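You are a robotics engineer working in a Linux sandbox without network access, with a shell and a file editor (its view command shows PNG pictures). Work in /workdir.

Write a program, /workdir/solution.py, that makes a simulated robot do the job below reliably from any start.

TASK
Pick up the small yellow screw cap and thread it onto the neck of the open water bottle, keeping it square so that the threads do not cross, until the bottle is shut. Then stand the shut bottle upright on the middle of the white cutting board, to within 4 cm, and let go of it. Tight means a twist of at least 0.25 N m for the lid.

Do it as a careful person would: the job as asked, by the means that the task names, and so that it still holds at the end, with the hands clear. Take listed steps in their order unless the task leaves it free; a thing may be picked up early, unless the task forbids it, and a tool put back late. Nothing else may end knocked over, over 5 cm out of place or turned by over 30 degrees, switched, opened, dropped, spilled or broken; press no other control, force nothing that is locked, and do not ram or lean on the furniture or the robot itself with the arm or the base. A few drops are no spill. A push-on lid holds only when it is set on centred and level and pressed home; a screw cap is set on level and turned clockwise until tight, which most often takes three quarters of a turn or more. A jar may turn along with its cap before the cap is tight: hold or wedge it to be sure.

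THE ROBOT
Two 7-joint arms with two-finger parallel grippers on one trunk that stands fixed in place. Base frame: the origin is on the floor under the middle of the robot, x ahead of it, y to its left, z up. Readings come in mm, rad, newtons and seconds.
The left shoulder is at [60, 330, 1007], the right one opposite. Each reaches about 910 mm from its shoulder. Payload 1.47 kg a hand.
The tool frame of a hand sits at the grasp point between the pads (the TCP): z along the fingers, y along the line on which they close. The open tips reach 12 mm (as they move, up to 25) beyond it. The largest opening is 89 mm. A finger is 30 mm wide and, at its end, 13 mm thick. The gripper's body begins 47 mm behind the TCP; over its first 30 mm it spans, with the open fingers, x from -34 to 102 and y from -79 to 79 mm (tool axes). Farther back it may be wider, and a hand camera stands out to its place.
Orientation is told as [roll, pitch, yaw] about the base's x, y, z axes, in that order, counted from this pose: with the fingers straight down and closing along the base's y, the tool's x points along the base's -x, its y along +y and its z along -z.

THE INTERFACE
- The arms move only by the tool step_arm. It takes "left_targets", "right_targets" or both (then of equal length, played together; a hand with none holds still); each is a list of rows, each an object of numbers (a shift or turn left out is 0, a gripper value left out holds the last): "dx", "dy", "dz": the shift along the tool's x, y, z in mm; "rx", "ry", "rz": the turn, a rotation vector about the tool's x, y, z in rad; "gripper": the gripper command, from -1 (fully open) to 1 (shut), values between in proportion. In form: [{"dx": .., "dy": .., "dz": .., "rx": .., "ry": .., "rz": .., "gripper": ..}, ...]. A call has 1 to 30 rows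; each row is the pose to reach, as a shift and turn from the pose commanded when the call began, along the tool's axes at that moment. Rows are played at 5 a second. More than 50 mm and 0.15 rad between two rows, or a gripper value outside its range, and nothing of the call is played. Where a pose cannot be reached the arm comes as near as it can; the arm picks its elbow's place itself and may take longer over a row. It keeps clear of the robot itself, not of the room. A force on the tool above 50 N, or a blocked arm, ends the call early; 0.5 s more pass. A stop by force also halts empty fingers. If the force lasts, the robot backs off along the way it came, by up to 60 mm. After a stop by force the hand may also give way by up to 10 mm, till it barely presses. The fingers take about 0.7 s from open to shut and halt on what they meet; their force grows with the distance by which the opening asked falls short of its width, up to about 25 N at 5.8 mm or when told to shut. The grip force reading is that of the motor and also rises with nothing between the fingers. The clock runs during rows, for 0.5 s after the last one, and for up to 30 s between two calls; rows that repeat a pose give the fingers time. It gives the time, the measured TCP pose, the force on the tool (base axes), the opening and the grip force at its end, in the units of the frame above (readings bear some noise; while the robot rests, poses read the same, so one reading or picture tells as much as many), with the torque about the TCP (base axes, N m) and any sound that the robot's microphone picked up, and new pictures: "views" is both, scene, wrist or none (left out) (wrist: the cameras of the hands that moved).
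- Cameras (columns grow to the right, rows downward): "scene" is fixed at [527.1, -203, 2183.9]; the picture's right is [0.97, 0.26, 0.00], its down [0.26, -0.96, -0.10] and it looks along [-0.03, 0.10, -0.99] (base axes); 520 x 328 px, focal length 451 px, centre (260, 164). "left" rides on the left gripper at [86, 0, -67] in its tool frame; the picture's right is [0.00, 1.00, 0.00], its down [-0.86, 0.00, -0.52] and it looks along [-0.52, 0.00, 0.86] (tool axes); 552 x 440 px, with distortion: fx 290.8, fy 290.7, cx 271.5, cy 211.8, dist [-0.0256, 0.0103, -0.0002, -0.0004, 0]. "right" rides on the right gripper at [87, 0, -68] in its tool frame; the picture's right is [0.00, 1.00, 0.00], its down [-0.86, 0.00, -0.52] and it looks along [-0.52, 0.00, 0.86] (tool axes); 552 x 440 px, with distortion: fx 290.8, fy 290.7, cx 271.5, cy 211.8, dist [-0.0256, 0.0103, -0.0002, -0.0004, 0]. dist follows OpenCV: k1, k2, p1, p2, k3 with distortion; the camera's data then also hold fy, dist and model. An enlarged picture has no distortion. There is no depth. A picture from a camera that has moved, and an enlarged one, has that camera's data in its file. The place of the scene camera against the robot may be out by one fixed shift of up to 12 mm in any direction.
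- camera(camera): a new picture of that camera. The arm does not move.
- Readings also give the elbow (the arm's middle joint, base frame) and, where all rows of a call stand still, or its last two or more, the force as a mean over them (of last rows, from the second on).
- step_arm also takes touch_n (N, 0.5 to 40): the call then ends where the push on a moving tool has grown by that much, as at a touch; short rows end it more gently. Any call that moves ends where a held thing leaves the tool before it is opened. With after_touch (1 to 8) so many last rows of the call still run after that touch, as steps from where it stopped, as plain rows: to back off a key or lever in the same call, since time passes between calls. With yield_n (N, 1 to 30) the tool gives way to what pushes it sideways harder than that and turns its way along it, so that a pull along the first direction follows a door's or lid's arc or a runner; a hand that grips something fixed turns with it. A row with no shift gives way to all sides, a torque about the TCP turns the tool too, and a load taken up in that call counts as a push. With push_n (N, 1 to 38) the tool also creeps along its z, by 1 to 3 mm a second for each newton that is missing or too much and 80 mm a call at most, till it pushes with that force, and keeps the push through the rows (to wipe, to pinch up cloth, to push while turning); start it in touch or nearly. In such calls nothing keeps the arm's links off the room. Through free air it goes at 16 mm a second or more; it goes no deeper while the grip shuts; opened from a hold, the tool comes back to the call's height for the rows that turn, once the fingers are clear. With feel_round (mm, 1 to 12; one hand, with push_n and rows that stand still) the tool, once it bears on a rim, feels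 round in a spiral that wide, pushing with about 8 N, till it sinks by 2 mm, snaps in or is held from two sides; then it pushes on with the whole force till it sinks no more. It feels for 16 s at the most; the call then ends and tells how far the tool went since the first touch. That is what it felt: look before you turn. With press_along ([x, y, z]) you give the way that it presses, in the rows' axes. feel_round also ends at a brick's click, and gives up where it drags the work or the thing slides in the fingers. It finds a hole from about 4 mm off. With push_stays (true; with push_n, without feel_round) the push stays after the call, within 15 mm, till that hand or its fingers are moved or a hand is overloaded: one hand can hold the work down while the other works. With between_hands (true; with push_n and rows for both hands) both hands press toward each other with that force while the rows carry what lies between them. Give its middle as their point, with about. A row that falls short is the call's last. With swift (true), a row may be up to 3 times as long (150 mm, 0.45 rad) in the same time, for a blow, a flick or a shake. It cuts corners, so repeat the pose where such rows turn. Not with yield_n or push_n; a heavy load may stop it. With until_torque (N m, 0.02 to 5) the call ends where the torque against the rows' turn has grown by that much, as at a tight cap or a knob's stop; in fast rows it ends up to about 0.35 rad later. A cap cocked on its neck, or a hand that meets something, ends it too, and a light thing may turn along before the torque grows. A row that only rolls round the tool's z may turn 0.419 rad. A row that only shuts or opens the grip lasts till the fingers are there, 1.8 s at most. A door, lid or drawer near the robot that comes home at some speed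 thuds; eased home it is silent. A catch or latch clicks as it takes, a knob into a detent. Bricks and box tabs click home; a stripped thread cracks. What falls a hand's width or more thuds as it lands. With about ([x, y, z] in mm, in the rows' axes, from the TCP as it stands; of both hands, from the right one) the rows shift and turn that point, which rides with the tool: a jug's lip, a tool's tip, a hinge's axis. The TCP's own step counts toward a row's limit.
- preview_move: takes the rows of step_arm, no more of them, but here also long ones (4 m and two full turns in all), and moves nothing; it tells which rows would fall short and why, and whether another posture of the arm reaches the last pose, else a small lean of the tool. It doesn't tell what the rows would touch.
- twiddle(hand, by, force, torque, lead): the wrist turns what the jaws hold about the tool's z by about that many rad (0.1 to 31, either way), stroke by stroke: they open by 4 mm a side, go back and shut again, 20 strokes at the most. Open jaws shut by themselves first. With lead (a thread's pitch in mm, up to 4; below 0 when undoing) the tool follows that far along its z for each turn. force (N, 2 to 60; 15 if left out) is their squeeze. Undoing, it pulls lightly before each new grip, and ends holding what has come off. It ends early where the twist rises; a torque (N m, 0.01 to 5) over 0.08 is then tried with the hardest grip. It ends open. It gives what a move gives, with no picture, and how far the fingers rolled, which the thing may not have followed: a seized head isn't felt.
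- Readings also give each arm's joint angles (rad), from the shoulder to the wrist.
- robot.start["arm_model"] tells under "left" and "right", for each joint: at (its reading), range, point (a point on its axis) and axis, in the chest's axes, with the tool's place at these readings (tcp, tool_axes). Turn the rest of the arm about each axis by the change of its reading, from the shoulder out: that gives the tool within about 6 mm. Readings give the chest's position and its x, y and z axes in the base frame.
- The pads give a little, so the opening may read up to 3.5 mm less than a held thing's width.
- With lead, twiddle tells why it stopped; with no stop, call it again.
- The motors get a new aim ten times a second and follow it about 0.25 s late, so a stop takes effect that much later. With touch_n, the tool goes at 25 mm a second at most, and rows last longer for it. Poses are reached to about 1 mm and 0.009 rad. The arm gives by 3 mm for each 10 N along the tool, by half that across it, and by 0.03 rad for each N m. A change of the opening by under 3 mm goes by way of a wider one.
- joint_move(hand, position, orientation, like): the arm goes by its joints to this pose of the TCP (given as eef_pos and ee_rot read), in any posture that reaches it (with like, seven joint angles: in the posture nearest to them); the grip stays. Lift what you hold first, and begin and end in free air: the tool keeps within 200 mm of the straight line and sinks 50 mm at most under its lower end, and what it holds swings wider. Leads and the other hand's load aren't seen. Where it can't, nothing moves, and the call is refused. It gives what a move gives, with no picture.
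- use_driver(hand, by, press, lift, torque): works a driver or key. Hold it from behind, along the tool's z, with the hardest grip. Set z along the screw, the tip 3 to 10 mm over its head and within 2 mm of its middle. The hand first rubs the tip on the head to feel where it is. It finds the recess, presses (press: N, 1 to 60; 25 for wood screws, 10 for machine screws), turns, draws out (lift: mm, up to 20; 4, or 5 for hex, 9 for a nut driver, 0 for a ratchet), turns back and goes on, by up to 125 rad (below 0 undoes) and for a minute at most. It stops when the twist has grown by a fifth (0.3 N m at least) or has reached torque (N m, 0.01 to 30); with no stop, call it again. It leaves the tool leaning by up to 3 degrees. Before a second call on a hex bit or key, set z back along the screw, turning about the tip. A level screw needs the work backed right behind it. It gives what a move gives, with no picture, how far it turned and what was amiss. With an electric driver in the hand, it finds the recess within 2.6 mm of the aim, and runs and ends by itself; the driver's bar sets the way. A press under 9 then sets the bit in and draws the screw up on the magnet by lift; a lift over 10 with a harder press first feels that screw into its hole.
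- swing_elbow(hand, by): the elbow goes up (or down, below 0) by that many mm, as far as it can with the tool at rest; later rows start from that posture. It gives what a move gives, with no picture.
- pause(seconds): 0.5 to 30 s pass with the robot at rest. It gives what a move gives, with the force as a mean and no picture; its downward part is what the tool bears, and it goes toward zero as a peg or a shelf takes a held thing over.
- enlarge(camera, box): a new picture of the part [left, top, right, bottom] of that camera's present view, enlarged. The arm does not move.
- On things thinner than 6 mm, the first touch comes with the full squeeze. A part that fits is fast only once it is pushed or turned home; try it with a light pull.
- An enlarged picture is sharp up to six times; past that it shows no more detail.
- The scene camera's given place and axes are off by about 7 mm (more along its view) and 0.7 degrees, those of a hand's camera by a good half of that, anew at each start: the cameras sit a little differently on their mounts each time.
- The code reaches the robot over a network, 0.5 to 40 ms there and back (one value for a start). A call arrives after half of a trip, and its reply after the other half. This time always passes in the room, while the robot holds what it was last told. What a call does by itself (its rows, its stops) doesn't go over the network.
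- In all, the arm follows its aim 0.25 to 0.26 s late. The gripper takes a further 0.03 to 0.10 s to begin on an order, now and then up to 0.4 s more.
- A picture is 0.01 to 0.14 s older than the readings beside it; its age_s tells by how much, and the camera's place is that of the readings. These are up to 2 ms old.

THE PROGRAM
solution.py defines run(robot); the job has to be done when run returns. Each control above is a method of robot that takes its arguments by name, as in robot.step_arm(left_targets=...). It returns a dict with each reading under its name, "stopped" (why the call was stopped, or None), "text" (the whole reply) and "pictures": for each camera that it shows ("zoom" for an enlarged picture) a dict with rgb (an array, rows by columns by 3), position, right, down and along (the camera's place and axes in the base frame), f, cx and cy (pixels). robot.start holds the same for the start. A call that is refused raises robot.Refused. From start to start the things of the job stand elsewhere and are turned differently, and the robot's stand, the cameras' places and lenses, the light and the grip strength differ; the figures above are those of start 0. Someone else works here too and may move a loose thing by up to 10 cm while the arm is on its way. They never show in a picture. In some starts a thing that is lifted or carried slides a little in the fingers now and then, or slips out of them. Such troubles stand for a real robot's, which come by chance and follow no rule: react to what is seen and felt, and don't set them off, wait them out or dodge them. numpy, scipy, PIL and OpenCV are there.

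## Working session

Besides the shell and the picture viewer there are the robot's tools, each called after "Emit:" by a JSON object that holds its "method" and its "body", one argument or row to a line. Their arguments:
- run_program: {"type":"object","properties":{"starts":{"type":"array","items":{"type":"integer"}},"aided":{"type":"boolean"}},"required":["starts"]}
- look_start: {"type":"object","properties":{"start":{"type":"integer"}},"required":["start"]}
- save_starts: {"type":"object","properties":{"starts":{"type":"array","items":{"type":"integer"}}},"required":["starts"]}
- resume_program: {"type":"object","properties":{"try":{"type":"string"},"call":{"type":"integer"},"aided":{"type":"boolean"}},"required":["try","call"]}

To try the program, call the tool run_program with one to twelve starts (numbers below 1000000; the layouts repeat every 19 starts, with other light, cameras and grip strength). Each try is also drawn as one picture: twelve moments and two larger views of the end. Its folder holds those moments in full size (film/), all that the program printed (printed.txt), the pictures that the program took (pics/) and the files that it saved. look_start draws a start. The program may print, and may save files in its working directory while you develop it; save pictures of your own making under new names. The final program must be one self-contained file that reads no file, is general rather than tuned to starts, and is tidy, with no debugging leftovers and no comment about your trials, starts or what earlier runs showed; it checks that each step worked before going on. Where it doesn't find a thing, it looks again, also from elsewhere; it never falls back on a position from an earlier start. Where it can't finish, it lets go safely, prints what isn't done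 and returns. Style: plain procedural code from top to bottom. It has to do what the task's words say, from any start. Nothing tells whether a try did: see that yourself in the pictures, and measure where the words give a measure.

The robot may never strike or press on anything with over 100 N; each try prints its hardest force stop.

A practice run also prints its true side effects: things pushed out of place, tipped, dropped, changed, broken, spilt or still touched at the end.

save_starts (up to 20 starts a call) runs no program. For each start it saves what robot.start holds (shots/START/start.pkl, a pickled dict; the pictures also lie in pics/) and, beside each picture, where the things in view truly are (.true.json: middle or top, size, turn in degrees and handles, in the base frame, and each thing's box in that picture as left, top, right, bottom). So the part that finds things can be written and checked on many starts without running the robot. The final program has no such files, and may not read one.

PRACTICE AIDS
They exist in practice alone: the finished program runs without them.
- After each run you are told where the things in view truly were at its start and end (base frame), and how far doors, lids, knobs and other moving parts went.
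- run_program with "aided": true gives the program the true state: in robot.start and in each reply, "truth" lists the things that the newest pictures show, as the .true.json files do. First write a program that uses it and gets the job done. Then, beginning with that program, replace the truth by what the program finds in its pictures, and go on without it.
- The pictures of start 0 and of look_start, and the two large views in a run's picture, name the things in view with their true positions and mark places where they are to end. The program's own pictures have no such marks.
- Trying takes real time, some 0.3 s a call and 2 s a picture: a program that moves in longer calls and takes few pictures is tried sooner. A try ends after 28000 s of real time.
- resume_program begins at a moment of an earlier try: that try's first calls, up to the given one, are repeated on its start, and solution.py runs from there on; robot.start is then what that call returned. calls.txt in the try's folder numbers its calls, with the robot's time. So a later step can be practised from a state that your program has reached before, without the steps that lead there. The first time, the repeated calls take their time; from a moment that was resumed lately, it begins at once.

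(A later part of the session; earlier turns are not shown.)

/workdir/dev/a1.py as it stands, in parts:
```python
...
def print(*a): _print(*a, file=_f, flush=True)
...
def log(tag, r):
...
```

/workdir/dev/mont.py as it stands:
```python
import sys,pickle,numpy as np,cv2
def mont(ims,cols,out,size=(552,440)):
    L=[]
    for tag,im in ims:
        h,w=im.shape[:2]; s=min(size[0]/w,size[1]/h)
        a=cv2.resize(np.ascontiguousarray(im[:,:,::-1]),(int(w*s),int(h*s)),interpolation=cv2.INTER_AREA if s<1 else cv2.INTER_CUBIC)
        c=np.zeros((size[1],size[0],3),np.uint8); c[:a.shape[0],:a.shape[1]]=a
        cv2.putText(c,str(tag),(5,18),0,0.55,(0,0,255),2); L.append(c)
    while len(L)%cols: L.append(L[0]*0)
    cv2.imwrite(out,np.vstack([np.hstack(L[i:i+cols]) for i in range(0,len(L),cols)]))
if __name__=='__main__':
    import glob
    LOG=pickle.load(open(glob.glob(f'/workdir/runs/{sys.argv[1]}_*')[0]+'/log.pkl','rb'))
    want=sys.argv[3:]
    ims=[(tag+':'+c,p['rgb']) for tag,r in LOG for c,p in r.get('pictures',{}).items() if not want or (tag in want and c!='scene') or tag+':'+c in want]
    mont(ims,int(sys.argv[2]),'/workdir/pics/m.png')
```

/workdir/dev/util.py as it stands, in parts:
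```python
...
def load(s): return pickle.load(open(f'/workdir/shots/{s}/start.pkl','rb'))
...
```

Emit:
{"method": "run_program", "body": {
  "starts": [3,4,5,6,7,8,9,10,11,12,14,15],
  "aided": true
}}

```text
start 3: the program ran to its end; ended at 57 s after 50 calls; force stops 0; side effects: bottle is still touched; picture: runs/016_start3/film.png
truly, at the start (base frame, mm): water bottle middle [446.0, -193.0, 846.0], turned -164.0 degrees; board top [630.0, -250.0, 752.0], turned -90.0 degrees; lid middle [600.0, 100.0, 748.0], turned 180.0 degrees
truly, at the end (base frame, mm): water bottle middle [446.0, -193.0, 846.0], turned -164.0 degrees; board top [630.0, -250.0, 752.0], turned -90.0 degrees; plastic board middle [630.0, -250.0, 746.0], turned -90.0 degrees; lid middle [589.0, 92.0, 748.0], turned 176.0 degrees; part-peeled melon middle [734.0, 155.0, 794.0], turned 157.0 degrees; tool rest middle [741.0, -29.0, 761.0], turned -179.0 degrees; data lead plug middle [656.0, 345.0, 745.0], turned -179.0 degrees; power lead plug middle [673.0, 368.0, 745.0], turned 157.0 degrees; lead sleeve middle [595.0, 383.0, 745.0], turned -177.0 degrees; red lead middle [635.0, 380.0, 745.0]
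DROPPED

start 4: the program ran to its end; ended at 56 s after 50 calls; force stops 0; side effects: bottle is still touched; picture: runs/016_start4/film.png
truly, at the start (base frame, mm): water bottle middle [466.0, 245.0, 848.0], turned 103.0 degrees; board top [720.0, -169.0, 751.0], turned -180.0 degrees
truly, at the end (base frame, mm): water bottle middle [467.0, 244.0, 850.0], turned 105.0 degrees; board top [720.0, -169.0, 751.0], turned -180.0 degrees; peel crumb middle [591.0, 272.0, 743.0], turned 160.0 degrees; lid middle [582.0, 159.0, 748.0], turned 178.0 degrees; dried crumb middle [604.0, 278.0, 743.0], turned -140.0 degrees; lead sleeve middle [595.0, 433.0, 745.0], turned -177.0 degrees; data lead plug middle [656.0, 395.0, 745.0], turned -179.0 degrees; red lead middle [635.0, 430.0, 745.0]; part-peeled melon middle [734.0, 205.0, 794.0], turned 157.0 degrees; power lead plug middle [673.0, 418.0, 745.0], turned 157.0 degrees; data lead middle [586.0, 531.0, 744.0]; tool rest middle [741.0, 22.0, 761.0], turned -179.0 degrees; power lead middle [607.0, 570.0, 745.0]; plastic board middle [720.0, -169.0, 745.0], turned -180.0 degrees
DROPPED

start 5: the program ran to its end; ended at 120 s after 82 calls; force stops 0; side effects: none; picture: runs/016_start5/film.png
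truly, at the start (base frame, mm): water bottle middle [498.0, 76.0, 848.0], turned 150.0 degrees; board top [689.0, -255.0, 751.0], turned -179.0 degrees; lid middle [600.0, 100.0, 748.0], turned 180.0 degrees; lead sleeve middle [595.0, 383.0, 745.0], turned -177.0 degrees; data lead plug middle [656.0, 345.0, 745.0], turned -179.0 degrees; red lead middle [635.0, 380.0, 745.0]; part-peeled melon middle [734.0, 155.0, 794.0], turned 157.0 degrees
truly, at the end (base frame, mm): water bottle middle [690.0, -255.0, 857.0], turned 132.0 degrees; board top [689.0, -255.0, 751.0], turned -179.0 degrees; lid middle [690.0, -255.0, 961.0], turned 17.0 degrees; plastic board middle [689.0, -255.0, 745.0], turned -179.0 degrees; tool rest middle [741.0, -29.0, 761.0], turned -179.0 degrees

start 6: the program ran to its end; ended at 118 s after 82 calls; force stops 0; side effects: none; picture: runs/016_start6/film.png
truly, at the start (base frame, mm): water bottle middle [542.0, 179.0, 848.0], turned 8.0 degrees; board top [539.0, -265.0, 751.0], turned -175.0 degrees
truly, at the end (base frame, mm): water bottle middle [538.0, -261.0, 857.0], turned 15.0 degrees; board top [539.0, -265.0, 751.0], turned -175.0 degrees; lid middle [538.0, -261.0, 961.0], turned 42.0 degrees; plastic board middle [539.0, -265.0, 745.0], turned -175.0 degrees

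start 7: the program ran to its end; ended at 112 s after 77 calls; force stops 0; side effects: none; picture: runs/016_start7/film.png
truly, at the start (base frame, mm): water bottle middle [501.0, 118.0, 848.0], turned -14.0 degrees; board top [701.0, -168.0, 751.0], turned 161.0 degrees
truly, at the end (base frame, mm): water bottle middle [702.0, -168.0, 857.0], turned -35.0 degrees; board top [701.0, -168.0, 751.0], turned 161.0 degrees; lid middle [702.0, -168.0, 961.0], turned 16.0 degrees; plastic board middle [701.0, -168.0, 745.0], turned 161.0 degrees; tool rest middle [791.0, 71.0, 761.0], turned -179.0 degrees

start 8: the program ran to its end; ended at 117 s after 82 calls; force stops 0; side effects: none; picture: runs/016_start8/film.png
truly, at the start (base frame, mm): water bottle middle [576.0, 149.0, 848.0], turned 8.0 degrees; board top [672.0, -171.0, 751.0], turned 166.0 degrees
truly, at the end (base frame, mm): water bottle middle [672.0, -172.0, 857.0], turned -2.0 degrees; board top [672.0, -171.0, 751.0], turned 166.0 degrees; lid middle [672.0, -172.0, 961.0], turned 21.0 degrees; plastic board middle [672.0, -171.0, 745.0], turned 166.0 degrees; tool rest middle [791.0, 71.0, 761.0], turned -179.0 degrees

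start 9: the program ran to its end; ended at 115 s after 77 calls; force stops 0; side effects: none; picture: runs/016_start9/film.png
truly, at the start (base frame, mm): water bottle middle [426.0, -59.0, 846.0], turned -15.0 degrees; board top [630.0, -200.0, 752.0], turned -90.0 degrees
truly, at the end (base frame, mm): water bottle middle [630.0, -201.0, 858.0], turned -26.0 degrees; board top [630.0, -200.0, 752.0], turned -90.0 degrees; lid middle [630.0, -201.0, 962.0], turned 29.0 degrees; plastic board middle [630.0, -200.0, 746.0], turned -90.0 degrees; tool rest middle [741.0, 21.0, 761.0], turned -179.0 degrees

start 10: the program ran to its end; ended at 60 s after 55 calls; force stops 0; side effects: bottle is still touched; picture: runs/016_start10/film.png
truly, at the start (base frame, mm): water bottle middle [501.0, 115.0, 848.0], turned 103.0 degrees; board top [559.0, -225.0, 751.0], turned -170.0 degrees; lid middle [600.0, 150.0, 748.0], turned 180.0 degrees; plastic board middle [559.0, -225.0, 745.0], turned -170.0 degrees
truly, at the end (base frame, mm): water bottle middle [460.0, 60.0, 849.0], turned 103.0 degrees; board top [559.0, -225.0, 751.0], turned -170.0 degrees; lid middle [602.0, 148.0, 748.0], turned 173.0 degrees; part-peeled melon middle [734.0, 205.0, 794.0], turned 157.0 degrees; tool rest middle [741.0, 21.0, 761.0], turned -179.0 degrees; plastic board middle [559.0, -225.0, 745.0], turned -170.0 degrees; data lead plug middle [656.0, 395.0, 745.0], turned -179.0 degrees; power lead plug middle [673.0, 418.0, 745.0], turned 157.0 degrees; red lead middle [635.0, 430.0, 745.0]; lead sleeve middle [595.0, 433.0, 745.0], turned -177.0 degrees
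DROPPED

start 11: the program ran to its end; ended at 114 s after 78 calls; force stops 0; side effects: none; picture: runs/016_start11/film.png
truly, at the start (base frame, mm): water bottle middle [481.0, 163.0, 848.0], turned 102.0 degrees; board top [506.0, -214.0, 751.0], turned 2.0 degrees; plastic board middle [506.0, -214.0, 745.0], turned 2.0 degrees
truly, at the end (base frame, mm): water bottle middle [505.0, -212.0, 857.0], turned 104.0 degrees; board top [506.0, -214.0, 751.0], turned 2.0 degrees; lid middle [505.0, -212.0, 961.0], turned 35.0 degrees; plastic board middle [506.0, -214.0, 745.0], turned 2.0 degrees

start 12: the program ran to its end; ended at 122 s after 82 calls; force stops 0; side effects: none; picture: runs/016_start12/film.png
truly, at the start (base frame, mm): water bottle middle [509.0, 244.0, 848.0], turned -72.0 degrees; board top [630.0, -200.0, 752.0], turned -90.0 degrees
truly, at the end (base frame, mm): water bottle middle [630.0, -200.0, 858.0], turned -86.0 degrees; board top [630.0, -200.0, 752.0], turned -90.0 degrees; lid middle [630.0, -200.0, 962.0], turned 23.0 degrees; plastic board middle [630.0, -200.0, 746.0], turned -90.0 degrees; tool rest middle [741.0, 22.0, 761.0], turned -179.0 degrees

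start 14: the program ran to its end; ended at 112 s after 77 calls; force stops 0; side effects: none; picture: runs/016_start14/film.png
truly, at the start (base frame, mm): water bottle middle [479.0, 107.0, 848.0], turned 103.0 degrees; board top [691.0, -157.0, 751.0], turned 2.0 degrees
truly, at the end (base frame, mm): water bottle middle [692.0, -153.0, 857.0], turned 86.0 degrees; board top [691.0, -157.0, 751.0], turned 2.0 degrees; lid middle [692.0, -153.0, 961.0], turned 18.0 degrees; plastic board middle [691.0, -157.0, 745.0], turned 2.0 degrees; tool rest middle [791.0, 71.0, 761.0], turned -179.0 degrees

start 15: the program ran to its end; ended at 118 s after 81 calls; force stops 0; side effects: none; picture: runs/016_start15/film.png
truly, at the start (base frame, mm): water bottle middle [444.0, 114.0, 848.0], turned 35.0 degrees; board top [612.0, -278.0, 751.0], turned -4.0 degrees
truly, at the end (base frame, mm): water bottle middle [612.0, -276.0, 857.0], turned 27.0 degrees; board top [612.0, -278.0, 751.0], turned -4.0 degrees; lid middle [612.0, -276.0, 961.0], turned 21.0 degrees; plastic board middle [612.0, -278.0, 745.0], turned -4.0 degrees; tool rest middle [691.0, -29.0, 761.0], turned -179.0 degrees
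```

```bash
cd /workdir/runs; for s in 3 4 10; do echo "== $s"; grep -A3 "^grip\|^carried" 016_start$s/dbg.txt | cut -c1-330 | grep -v "^t:\|left_e"; grep -i "sound\|heard\|left the\|lost" 016_start$s/dbg.txt | cut -c1-250; tail -1 016_start$s/dbg.txt; done; grep "^held" 01[56]*/*.txt; grep "from \[" 016_*/dbg.txt | grep -v "zseat\|board3\|endR\|zover\|zdone\|zring5\|lost" | head -20; grep "rolled" 016*/dbg.txt | cut -c1-70; grep "^down" 016*/dbg.txt | cut -c1-70
```

```text
== 3
grip t 49.5 [599.4, 100.4, 768.8] [0.0, 0.002, 0.401] F [-0.2, 0.4, -0.7] T [0.0, -0.03, 0.0] w 31.4 q [ 0.3  0.6  0.1  1.7 -0.1  0.8 -2.3] el [ 262.6  253.5 1209.2]  []
carried t 51.9 [599.0, 101.1, 1001.4] [-0.004, -0.002, 0.401] F [1.3, 0.1, 0.0] T [-0.02, 0.01, 0.0] w 0.0 q [ 0.3  0.4  0.1  1.4 -0.   1.3 -2.3] el [ 209.2  275.4 1259.8] stopped in row 9 (left hand): the held thing left the tool; the commanded pose is now the measured one []
carried t 51.9 [599.0, 101.1, 1001.4] [-0.004, -0.002, 0.401] F [1.3, 0.1, 0.0] T [-0.02, 0.01, 0.0] w 0.0 q [ 0.3  0.4  0.1  1.4 -0.   1.3 -2.3] el [ 209.2  275.4 1259.8] stopped in row 9 (left hand): the held thing left the tool; the commanded pose
heard: thud
stopped in row 9 (left hand): the held thing left the tool; the commanded pose is now the measured one
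  [lost t55.5] lid [589.  92. 748.] tilt 0 from [600. 101. 749.]
{'name': 'lid', 'centre': [589.0, 92.0, 748.0], 'size': [32.0, 32.0, 13.0], 'yaw': 176.0, 'tilt': 0, 'foot_top_z': [742.0, 755.0]}
== 4
grip t 48.2 [604.1, 148.1, 776.4] [0.007, 0.059, 0.426] F [9.4, -6.8, 21.3] T [-0.13, 2.47, 0.82] w 31.1 q [ 0.7  0.7 -0.5  1.7  0.5  0.9 -2.7] el [ 241.6  198.1 1201.8]  []
  [zgrip t48.2] lid [602. 147. 749.] tilt 1 from [600. 150. 748.]
carried t 50.6 [582.7, 152.6, 986.9] [-0.001, 0.007, 0.401] F [0.3, -0.7, 0.5] T [-0.02, 0.0, -0.03] w 31.1 q [ 0.9  0.3 -0.7  1.6  0.2  1.3 -2.6] el [ 168.1  246.1 1270.5]  []
  [lost t54.4] lid [582. 159. 748.] tilt 0 from [602. 147. 749.]
{'name': 'lid', 'centre': [582.0, 159.0, 748.0], 'size': [32.0, 32.0, 13.0], 'yaw': 178.0, 'tilt': 0, 'foot_top_z': [742.0, 755.0]}
== 10
grip t 52.7 [599.3, 149.3, 769.0] [-0.001, 0.0, 0.403] F [0.4, -0.4, 0.3] T [-0.02, 0.0, 0.01] w 31.1 q [ 0.5  0.6 -0.2  1.8  0.2  0.7 -2.6] el [ 247.8  232.7 1220.4]  []
carried t 55.1 [601.5, 151.6, 1000.4] [-0.007, -0.005, 0.403] F [0.3, -0.5, 0.5] T [0.03, 0.0, -0.02] w 0.0 q [ 0.6  0.3 -0.3  1.5  0.1  1.3 -2.5] el [ 190.5  265.5 1268.1] stopped in row 9 (left hand): the held thing left the tool; the commanded pose is now the measured one []
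carried t 55.1 [601.5, 151.6, 1000.4] [-0.007, -0.005, 0.403] F [0.3, -0.5, 0.5] T [0.03, 0.0, -0.02] w 0.0 q [ 0.6  0.3 -0.3  1.5  0.1  1.3 -2.5] el [ 190.5  265.5 1268.1] stopped in row 9 (left hand): the held thing left the tool; the commanded pos
stopped in row 9 (left hand): the held thing left the tool; the commanded pose is now the measured one
{'name': 'lid', 'centre': [602.0, 148.0, 748.0], 'size': [32.0, 32.0, 13.0], 'yaw': 173.0, 'tilt': 0, 'foot_top_z': [742.0, 755.0]}
015_start0/printed.txt:held [-0.2 -0.2 20.6] 0
015_start1/printed.txt:held [ 1.   0.1 20.3] 0
015_start13/printed.txt:held [-0.9  0.3 20. ] 0
015_start2/printed.txt:held [-0.2  0.3 19.1] 2
016_start11/dbg.txt:held [-0.5  0.2 17.6] 0
016_start12/dbg.txt:held [-0.1 -0.3 19.1] 0
016_start14/dbg.txt:held [-1.5  0.  19.1] 0
016_start15/dbg.txt:held [-2.  -0.2 18.7] 0
016_start5/dbg.txt:held [-0.3  0.4 19.5] 1
016_start6/dbg.txt:held [-0.1  0.5 19.8] 1
016_start7/dbg.txt:held [-1.3 -0.  19.9] 1
016_start8/dbg.txt:held [ 0.5 -0.6 19.2] 1
016_start9/dbg.txt:held [-0.6  0.2 18.7] 1
016_start12/dbg.txt:  [zloose t69.6] lid [460.  62. 955.] tilt 0 from [460.  60. 962.]
016_start15/dbg.txt:  [zloose t65.0] lid [410.  15. 955.] tilt 1 from [410.  13. 962.]
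016_start4/dbg.txt:  [zgrip t48.2] lid [602. 147. 749.] tilt 1 from [600. 150. 748.]
016_start8/dbg.txt:  [zloose t65.6] lid [510. 110. 955.] tilt 0 from [511. 110. 962.]
016_start11/dbg.txt:['fingers rolled: 4.73', 'strokes: 4', 'stopped: t
016_start12/dbg.txt:['fingers rolled: 4.468', 'strokes: 4', 'stopped: 
016_start14/dbg.txt:['fingers rolled: 4.451', 'strokes: 4', 'stopped: 
016_start15/dbg.txt:['fingers rolled: 4.625', 'strokes: 4', 'stopped: 
016_start5/dbg.txt:['fingers rolled: 4.468', 'strokes: 4', 'stopped: t
016_start6/dbg.txt:['fingers rolled: 4.625', 'strokes: 4', 'stopped: t
016_start7/dbg.txt:['fingers rolled: 4.73', 'strokes: 4', 'stopped: th
016_start8/dbg.txt:['fingers rolled: 4.712', 'strokes: 4', 'stopped: t
016_start9/dbg.txt:['fingers rolled: 4.363', 'strokes: 4', 'stopped: t
016_start11/dbg.txt:down t 108.1 [505.0, -213.9, 842.7] [-0.955, 1.571
016_start12/dbg.txt:down t 115.9 [630.1, -200.1, 844.9] [-1.82, 1.566,
016_start14/dbg.txt:down t 106.7 [690.9, -156.1, 850.8] [3.077, 1.567,
016_start15/dbg.txt:down t 112.4 [611.6, -277.7, 842.7] [-1.691, 1.569
016_start5/dbg.txt:down t 114.4 [689.8, -255.3, 844.7] [-2.239, 1.567,
016_start6/dbg.txt:down t 112.8 [538.2, -264.0, 852.9] [3.007, 1.567, 
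016_start7/dbg.txt:down t 106.2 [701.8, -167.8, 844.6] [3.079, 1.569, 
016_start8/dbg.txt:down t 111.6 [672.3, -171.4, 843.4] [-0.515, 1.567,
016_start9/dbg.txt:down t 109.2 [630.0, -199.7, 847.0] [0.253, 1.567, 
```

```bash
cd /workdir/dev; cat > data.py <<'E'
import pickle, glob, numpy as np, cv2
from mont import mont
def runs(*nums):
    out=[]
    for n in nums:
        for d in sorted(glob.glob(f'/workdir/runs/{n:03d}_start*'),key=lambda s:int(s.split('start')[1])):
            try: L=pickle.load(open(d+'/log.pkl','rb'))
            except Exception: continue
            out.append((int(d.split('start')[1]),L))
    return out
def pic(r):
    return list(r['pictures'].values())[0]
def true(r,name):
    t=[t for t in r.get('truth',[]) if t['name']==name]
    return np.array(t[0].get('centre',t[0].get('top')),float) if t else None
def sheet(R,tags,cols,size=(276,220),out='/workdir/pics/m.png'):
    mont([(f'{s}:{t}',pic(dict(L)[t])['rgb']) for s,L in R for t in tags if t in dict(L)],cols,out,size)
E
python3 -c "
from data import *
R=runs(15,16)
sheet(R[:8],['survL','survR','zsurv','zring0','zring2','zover'],6,(330,263))"
```

```text
(no output)
```

View /workdir/pics/m.png

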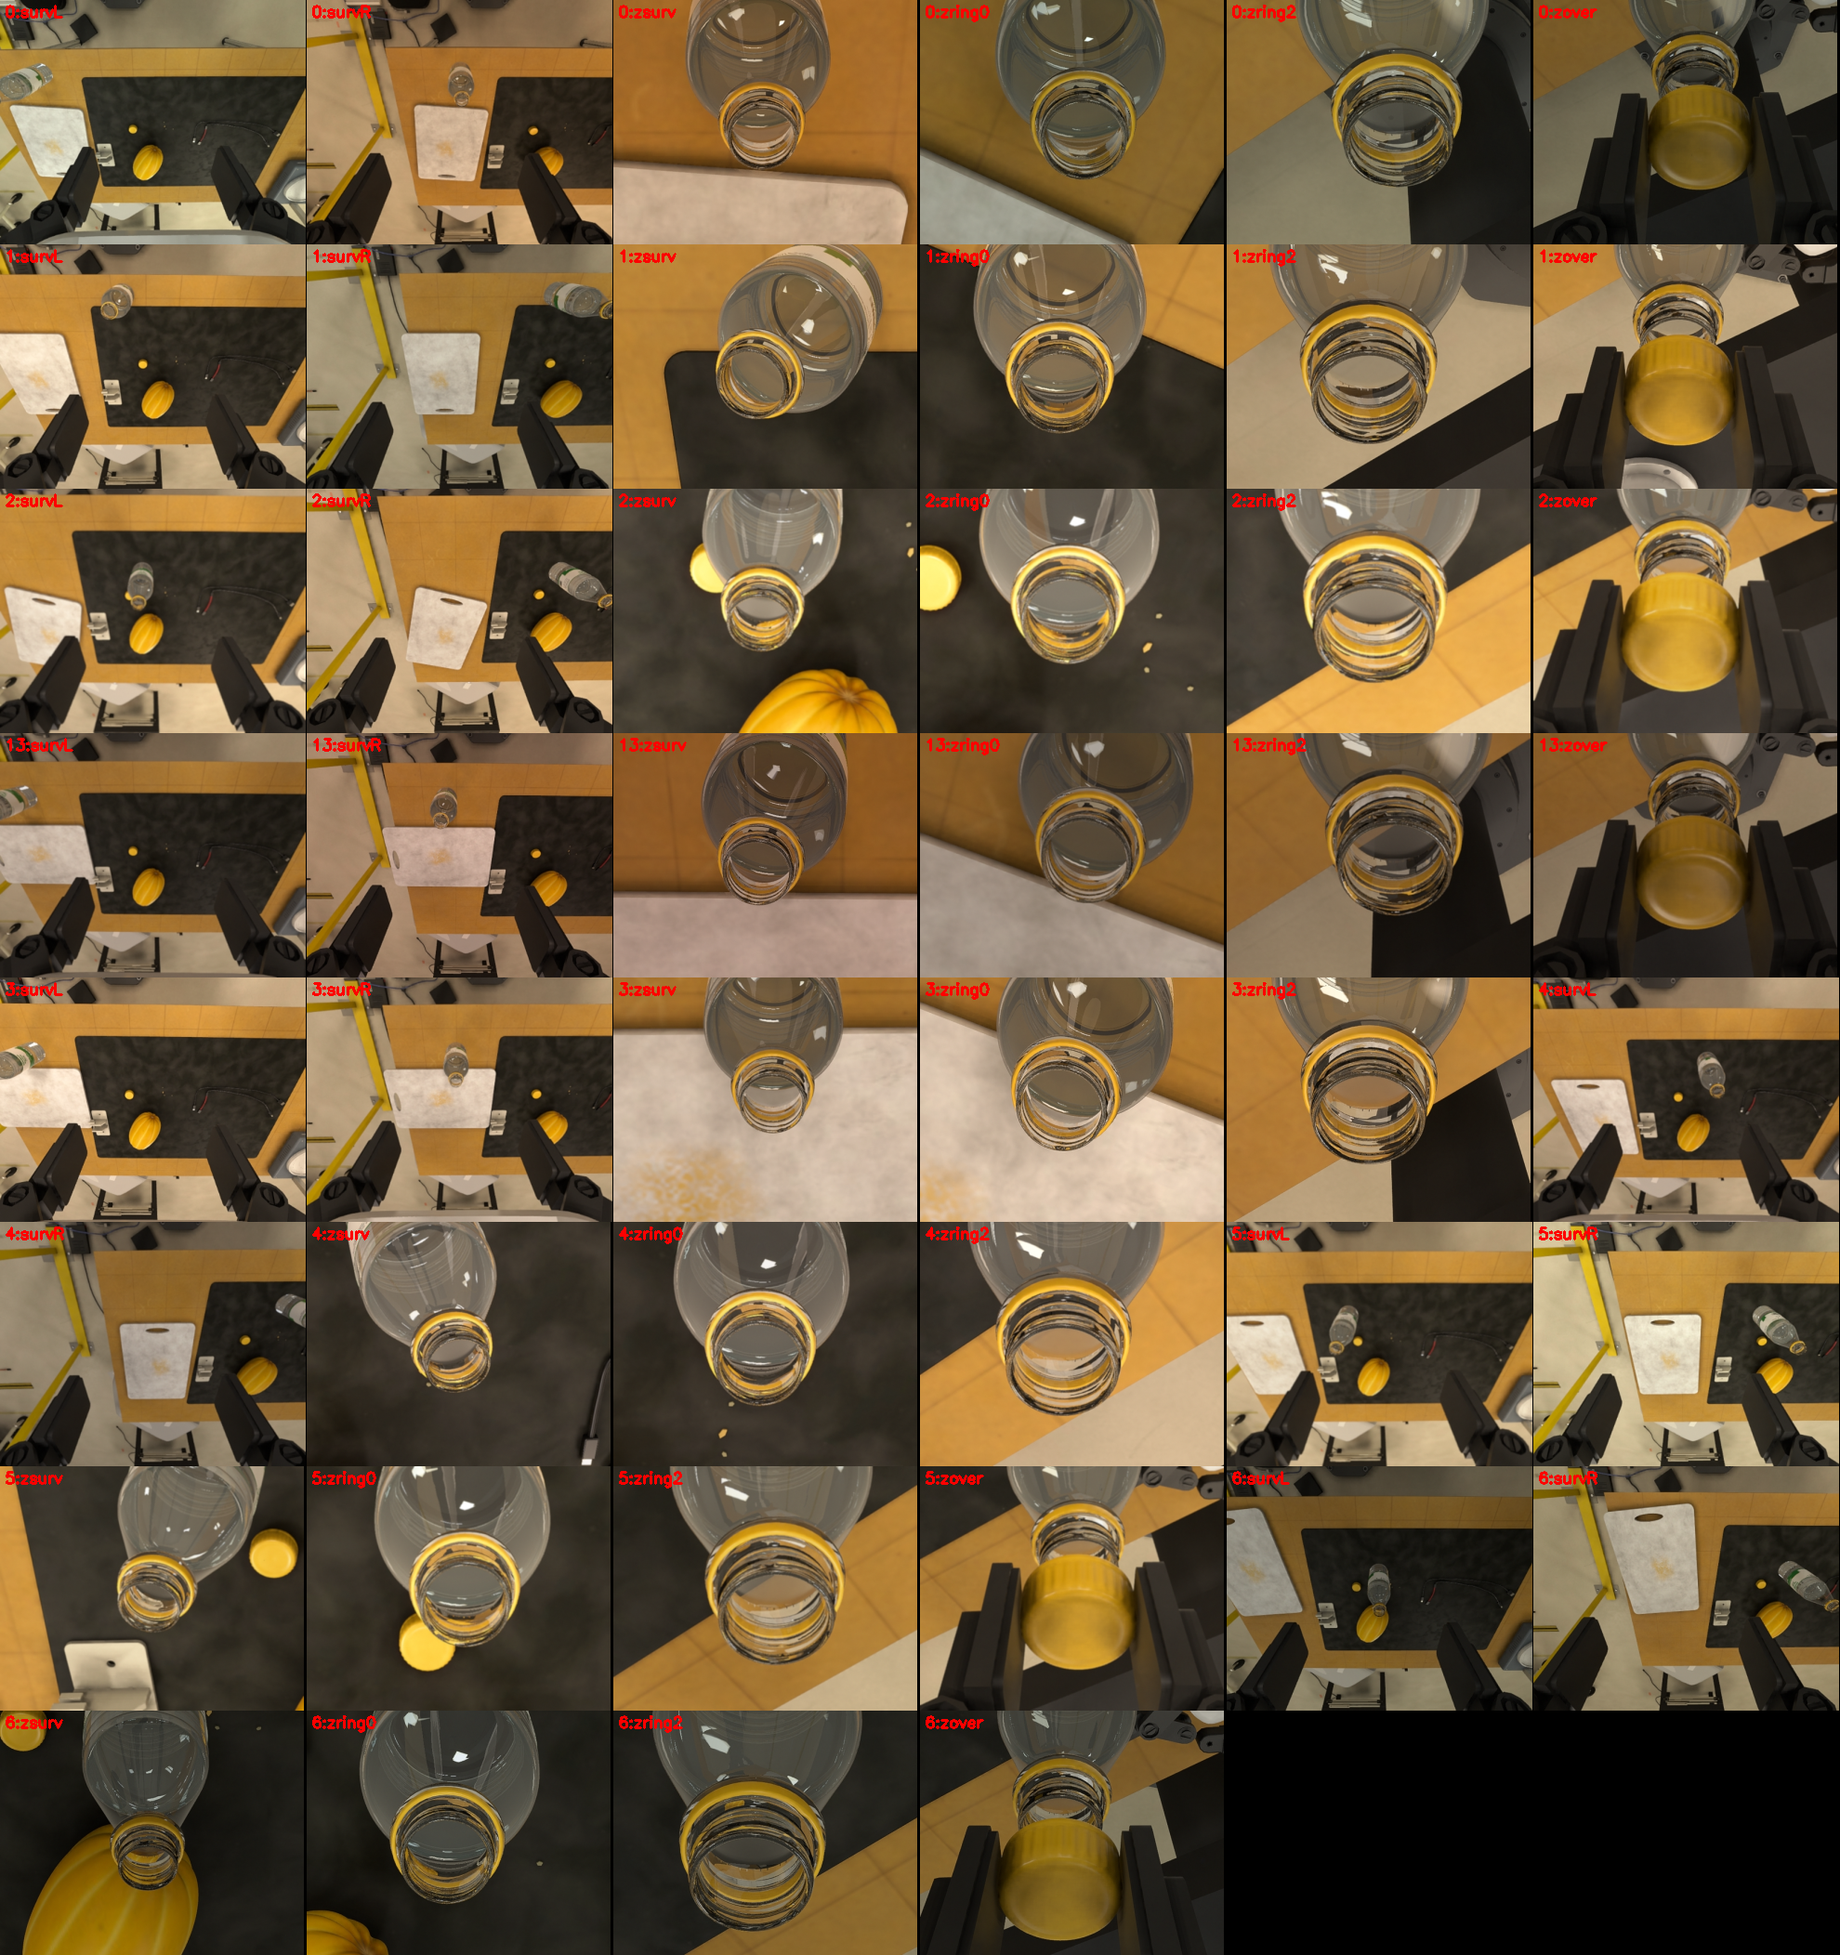

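```bash
cd /workdir/dev; python3 -c "
from data import *
R=dict(runs(15,16))
def ch(im):
    a=im.astype(float); y=(a[...,0]+a[...,1]-2*a[...,2])/(a.sum(-1)+30); return np.repeat(np.clip(y*280,0,255).astype(np.uint8)[...,None],3,2)
ims=[]
for s,t in [(2,'zring2'),(13,'zring2'),(5,'zover'),(2,'zcap850')]:
    im=pic(dict(R[s])[t])['rgb']; print(im.shape); ims+=[(s,im),(s,ch(im))]
mont(ims,4,'/workdir/pics/m.png',(500,500))"
```

```text
(443, 552, 3)
(443, 552, 3)
(443, 552, 3)
(443, 552, 3)
```

View /workdir/pics/m.png

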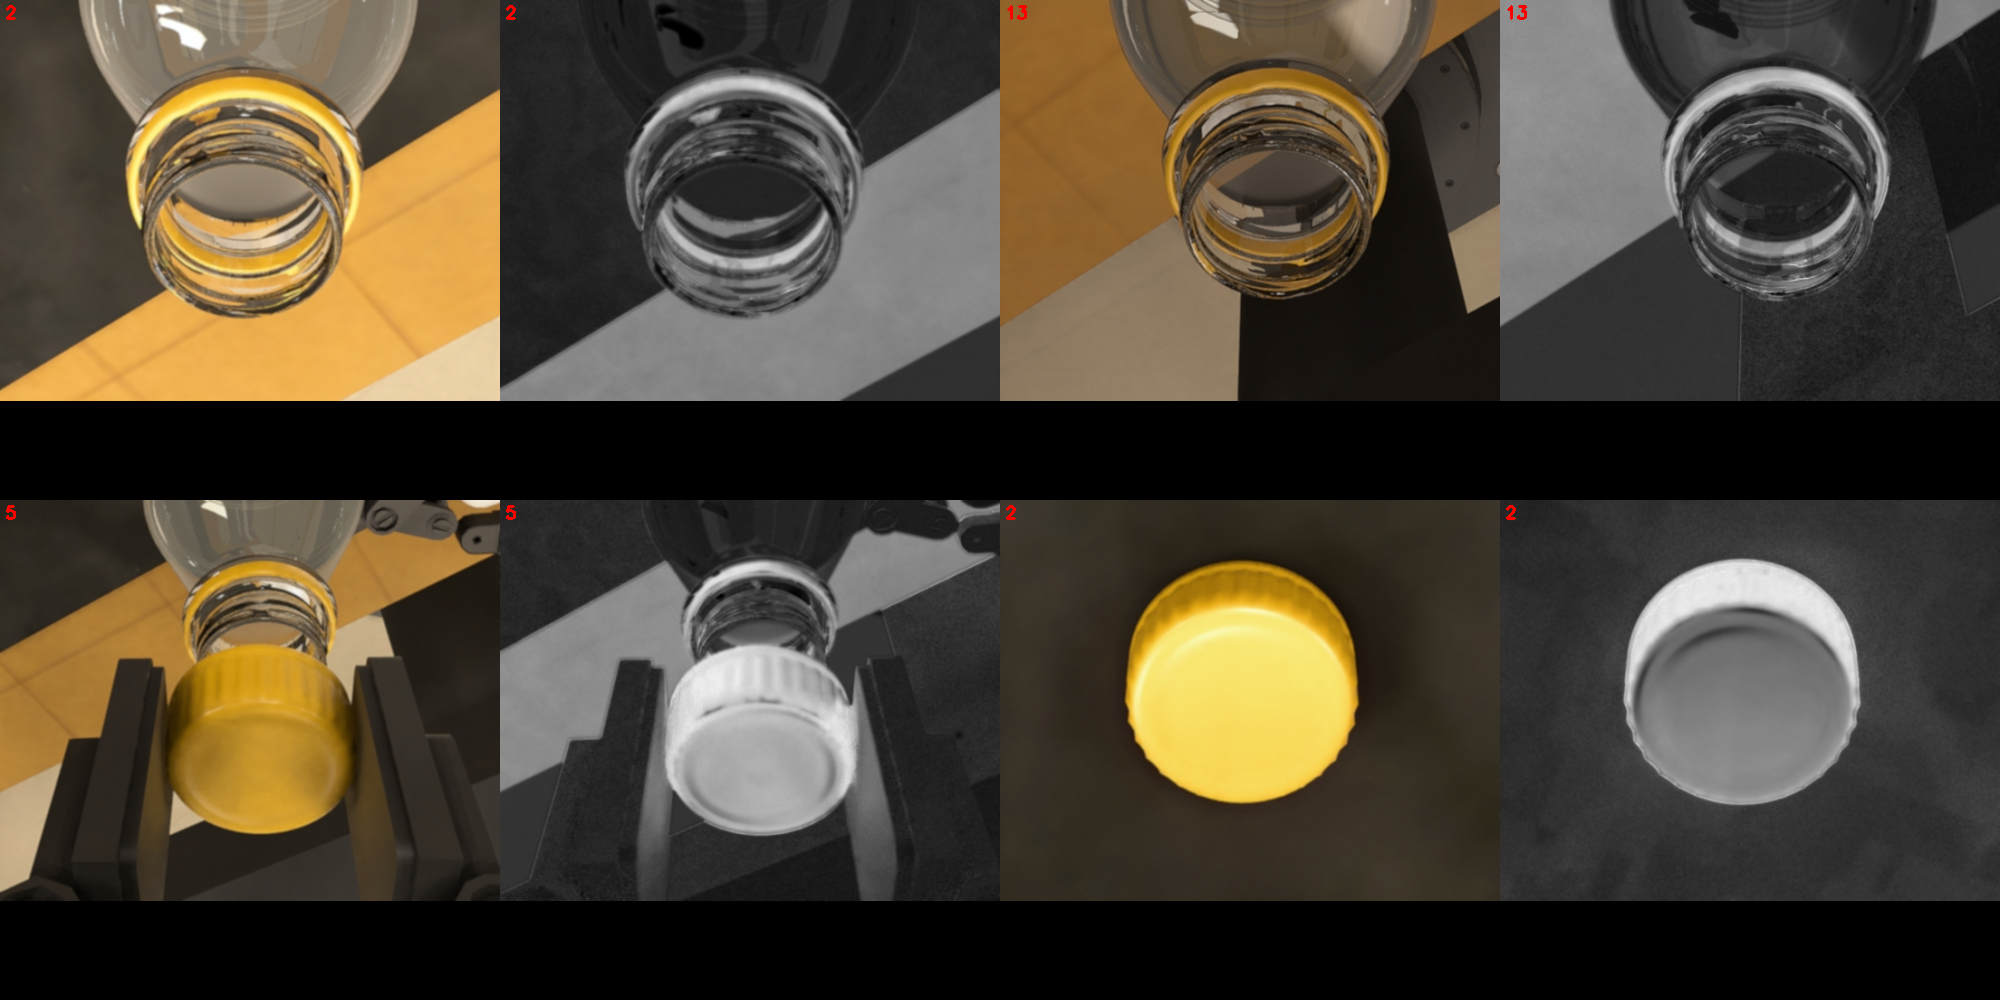

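```bash
cd /workdir/dev; cat > vis.py <<'E'
import numpy as np
import cv2
from scipy.optimize import least_squares
from scipy.spatial.transform import Rotation as Rot
UP = np.array([0.0, 0.0, 1.0])
TABLE = 741.0
BOTTLE_HEIGHT = 213.0
RING_BAND = (14.9, -13.0)
RING_OUTER = [(15.6, -15.5), (15.6, -12.0)]
RING_INNER = [(14.0, -11.0)]
def view_of(picture, mount):
    rgb = picture['rgb'].astype(np.float32)
    yellow = (rgb[..., 0] + rgb[..., 1]) / 2 - rgb[..., 2]
    return dict(rgb=rgb, yellow=yellow, chroma=2 * yellow / (rgb.sum(-1) + 30), mount=mount,
                eye=np.array(picture['position'], float),
                axes=np.column_stack([picture['right'], picture['down'], picture['along']]),
                f=np.array([picture['f'], picture.get('fy', picture['f'])]), middle=np.array([picture['cx'], picture['cy']]),
                dist=picture.get('dist', (0, 0)))
def project(view, points, mount=None):
    mount = view['mount'] if mount is None else mount
    local = (points - view['eye']) @ view['axes'] - mount[:3]
    local = local + np.cross(local, mount[3:])
    flat = local[..., :2] / np.maximum(local[..., 2:], 1.0)
    r2 = np.minimum((flat ** 2).sum(-1, keepdims=True), 2.0)
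    return view['middle'] + view['f'] * flat * (1 + view['dist'][0] * r2 + view['dist'][1] * r2 ** 2)
def sample(image, pixels):
    pixels = np.clip(pixels, -1e4, 1e4).astype(np.float32)
    return cv2.remap(image, pixels, None, cv2.INTER_LINEAR, borderValue=(np.nan,) * 4)
def grid(low, high, step, z):
    x, y = np.meshgrid(np.arange(low[0], high[0], step), np.arange(low[1], high[1], step), indexing='ij')
    return np.dstack([x, y, np.full(x.shape, z)])
def ring_score(view, mouths):
    toward = view['eye'] - mouths
    bearing = np.arctan2(toward[..., 1], toward[..., 0])
    slant = np.hypot(toward[..., 0], toward[..., 1]) / np.abs(toward[..., 2])
    chroma = cv2.GaussianBlur(view['chroma'], (0, 0), max(0.3, 0.4 * view['f'][0] / np.linalg.norm(toward, axis=-1).mean()))
    total = 0
    angles = np.linspace(-1.5, 1.5, 15)
    for angle in angles:
        out = np.dstack([np.cos(bearing + angle), np.sin(bearing + angle), 0 * bearing])
        band = mouths + RING_BAND[0] * out + RING_BAND[1] * UP
        gap = out * (2.4 + 2.2 * slant * np.cos(angle))[..., None]
        inner, middle, outer = (sample(chroma, project(view, band + side * gap)) for side in (-1, 0, 1))
        total = total + np.clip(np.minimum(middle - outer, 2 * (middle - inner)), -0.1, 0.25)
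    return total / len(angles)
E
cat > t1.py <<'E'
from data import *
from vis import *
import time
np.set_printoptions(precision=2,suppress=True)
R=runs(15,16)
G=grid((280,-400),(720,400),2.0,TABLE+BOTTLE_HEIGHT)
for s,L in R:
    D=dict(L); b=true(D['zring0'],'water bottle'); out=f'{s} '
    t=time.time()
    for tag,cam in (('survL','left'),('survR','right'),('start','left'),('start','right'),('high','left')):
        v=view_of(D[tag]['pictures'][cam],np.zeros(6))
        S=ring_score(v,G); near=np.linalg.norm(G[...,:2]-b[:2],axis=-1)<10
        S=np.nan_to_num(S,nan=-1)
        out+=f' | {S[near].max():.2f} / {S[np.linalg.norm(G[...,:2]-b[:2],axis=-1)>20].max():.2f}'
    print(out,round(time.time()-t,1))
E
python3 t1.py
```

```text
0  | -1.00 / 0.03 | 0.06 / 0.07 | -1.00 / 0.06 | 0.10 / 0.07 | 0.11 / 0.06 5.1
1  | 0.09 / 0.06 | -0.03 / 0.08 | 0.09 / 0.08 | 0.17 / 0.07 | 0.15 / 0.06 4.6
2  | 0.04 / 0.07 | 0.09 / 0.07 | 0.11 / 0.07 | 0.14 / 0.07 | 0.13 / 0.05 4.5
13  | -1.00 / 0.05 | 0.11 / 0.07 | -1.00 / 0.06 | 0.12 / 0.04 | 0.16 / 0.06 4.9
3  | -1.00 / 0.05 | 0.09 / 0.06 | -1.00 / 0.08 | 0.18 / 0.05 | 0.15 / 0.05 5.7
4  | 0.09 / 0.06 | -1.00 / 0.06 | 0.12 / 0.07 | -1.00 / 0.08 | 0.15 / 0.04 5.5
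5  | 0.09 / 0.05 | 0.11 / 0.06 | 0.15 / 0.04 | 0.16 / 0.07 | 0.12 / 0.04 4.6
6  | 0.11 / 0.08 | 0.13 / 0.05 | 0.10 / 0.06 | 0.15 / 0.07 | 0.18 / 0.05 4.7
7  | 0.09 / 0.09 | 0.13 / 0.07 | 0.11 / 0.09 | 0.18 / 0.07 | 0.16 / 0.05 4.5
8  | 0.11 / 0.10 | 0.11 / 0.05 | 0.09 / 0.08 | 0.09 / 0.07 | 0.16 / 0.06 4.8
9  | -0.01 / 0.06 | 0.13 / 0.06 | 0.11 / 0.06 | 0.19 / 0.09 | 0.19 / 0.06 5.3
10  | 0.10 / 0.07 | 0.15 / 0.06 | 0.21 / 0.09 | 0.16 / 0.07 | 0.14 / 0.05 4.6
11  | 0.10 / 0.07 | -1.00 / 0.07 | 0.12 / 0.06 | 0.15 / 0.08 | 0.19 / 0.05 4.4
12  | 0.09 / 0.06 | -1.00 / 0.09 | 0.07 / 0.06 | -1.00 / 0.10 | 0.14 / 0.04 5.4
14  | 0.09 / 0.10 | 0.15 / 0.07 | 0.15 / 0.11 | 0.19 / 0.07 | 0.13 / 0.07 5.6
15  | 0.06 / 0.10 | 0.13 / 0.07 | 0.09 / 0.08 | 0.14 / 0.08 | 0.13 / 0.06 6.3
```

```bash
cd /workdir/dev; cat >> vis.py <<'E'
def revolve(profile, count=180):
    angles = np.linspace(0, 2 * np.pi, count, endpoint=False)
    return np.array([(r * np.cos(a), r * np.sin(a), z) for r, z in profile for a in angles])
def outline_edges(view, points, angles, reach, sign=1):
    """Where yellow ends (sign -1: begins) across the outline of points, in the given picture directions."""
    pixels = project(view, points)
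    normals = np.column_stack([np.cos(angles), np.sin(angles)])
    picks = (pixels @ normals.T).argmax(0)
    scale = view['f'][0] / np.linalg.norm(points.mean(0) - view['eye'])
    steps = np.linspace(-reach, reach, 41) * scale
    blurred = cv2.GaussianBlur(view['yellow'], (0, 0), 1.0)
    lines = pixels[picks, None] + steps[:, None] * normals[:, None]
    fall = sign * (sample(blurred, lines - normals[:, None]) - sample(blurred, lines + normals[:, None]))
    fall = np.nan_to_num(fall, nan=0.0)
    best = fall.argmax(1)
    weights = np.clip(fall - 0.7 * fall.max(1, keepdims=True), 0, None) * (np.abs(np.arange(41) - best[:, None]) < 5) + 1e-9
    offsets = (weights * steps).sum(1) / weights.sum(1)
    return picks, normals, (pixels[picks] * normals).sum(1) + offsets, fall.max(1), scale
E
cat > t2.py <<'E'
from data import *
import vis
from vis import *
np.set_printoptions(precision=2,suppress=True,linewidth=200)
R=runs(15,16)
def near_angle(v,m):
    t=v['eye']-m; t[2]=0; a,b=project(v,np.array([m,m+t/np.linalg.norm(t)*15])); return np.arctan2(*(b-a)[::-1])
def coarse(v,b):
    G=grid(b[:2]-12,b[:2]+12,0.5,b[2]); S=np.nan_to_num(ring_score(v,G),nan=-1); return G.reshape(-1,3)[S.argmax()],S.max()
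def draw(v,E,m,sh):
    im=v['rgb'].astype(np.uint8).copy()
    for P,(picks,n,t,f,sc) in E:
        uv=project(v,P[picks]+m); e=uv+n*(t-(uv*n).sum(1))[:,None]
        for a,b in zip(uv,e):
            cv2.circle(im,tuple(np.round(a*16).astype(int)),12,(0,0,255),-1,cv2.LINE_AA,4); cv2.circle(im,tuple(np.round(b*16).astype(int)),12,(255,0,0),-1,cv2.LINE_AA,4)
    return im
if __name__=='__main__':
  ims=[]
  for s,L in R[:6]:
    D=dict(L); b=true(D['zring0'],'water bottle')+[0,0,106.5]
    for tag in ('zring0','zring2'):
        v=view_of(pic(D[tag]),np.zeros(6)); m,sc=coarse(v,b)
        O=revolve(RING_OUTER); I=revolve(RING_INNER); a=near_angle(v,m)
        for reach in (2,1.2,0.8):
            E=[(O,outline_edges(v,O+m,a+np.linspace(-1.7,1.7,41),reach)),(I,outline_edges(v,I+m,a+np.linspace(-1.3,1.3,31),reach,-1))]
            f=lambda m:np.concatenate([((project(v,P[e[0]]+m)*e[1]).sum(1)-e[2])/e[4] for P,e in E])
            m=least_squares(f,m,loss='cauchy',f_scale=0.2).x
        print(s,tag,round(sc,2),m-b,np.median(np.abs(f(m))))
        ims.append((s,draw(v,E,m,0)[60:340,100:450]))
  mont(ims,4,'/workdir/pics/m.png',(500,400))
E
python3 t2.py
```

```text
0 zring0 0.23 [ 1.23  4.01 -8.  ] 0.26681482573141035
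0 zring2 0.25 [-5.3  -0.74 -7.97] 0.27164173618064724
1 zring0 0.25 [ 3.09 -2.94  2.23] 0.19039721826004657
1 zring2 0.25 [-0.18  3.11 -1.86] 0.25734399831681476
2 zring0 0.19 [-4.69 -3.23  9.3 ] 0.16333734390813648
2 zring2 0.21 [ 4.67 -2.21  4.19] 0.21470661868639773
13 zring0 0.25 [-3.28  3.01 -1.41] 0.2603322204191233
13 zring2 0.22 [ 0.56 -4.48 -1.92] 0.32611771387510735
3 zring0 0.25 [-0.43 -3.75 -1.16] 0.2559489697355394
3 zring2 0.19 [ 2.49  1.21 -1.82] 0.10438390271217829
4 zring0 0.22 [ 0.65 -1.55  0.97] 0.15830495563316435
4 zring2 0.2 [ 0.46  2.75 -2.98] 0.09150334546021524
```

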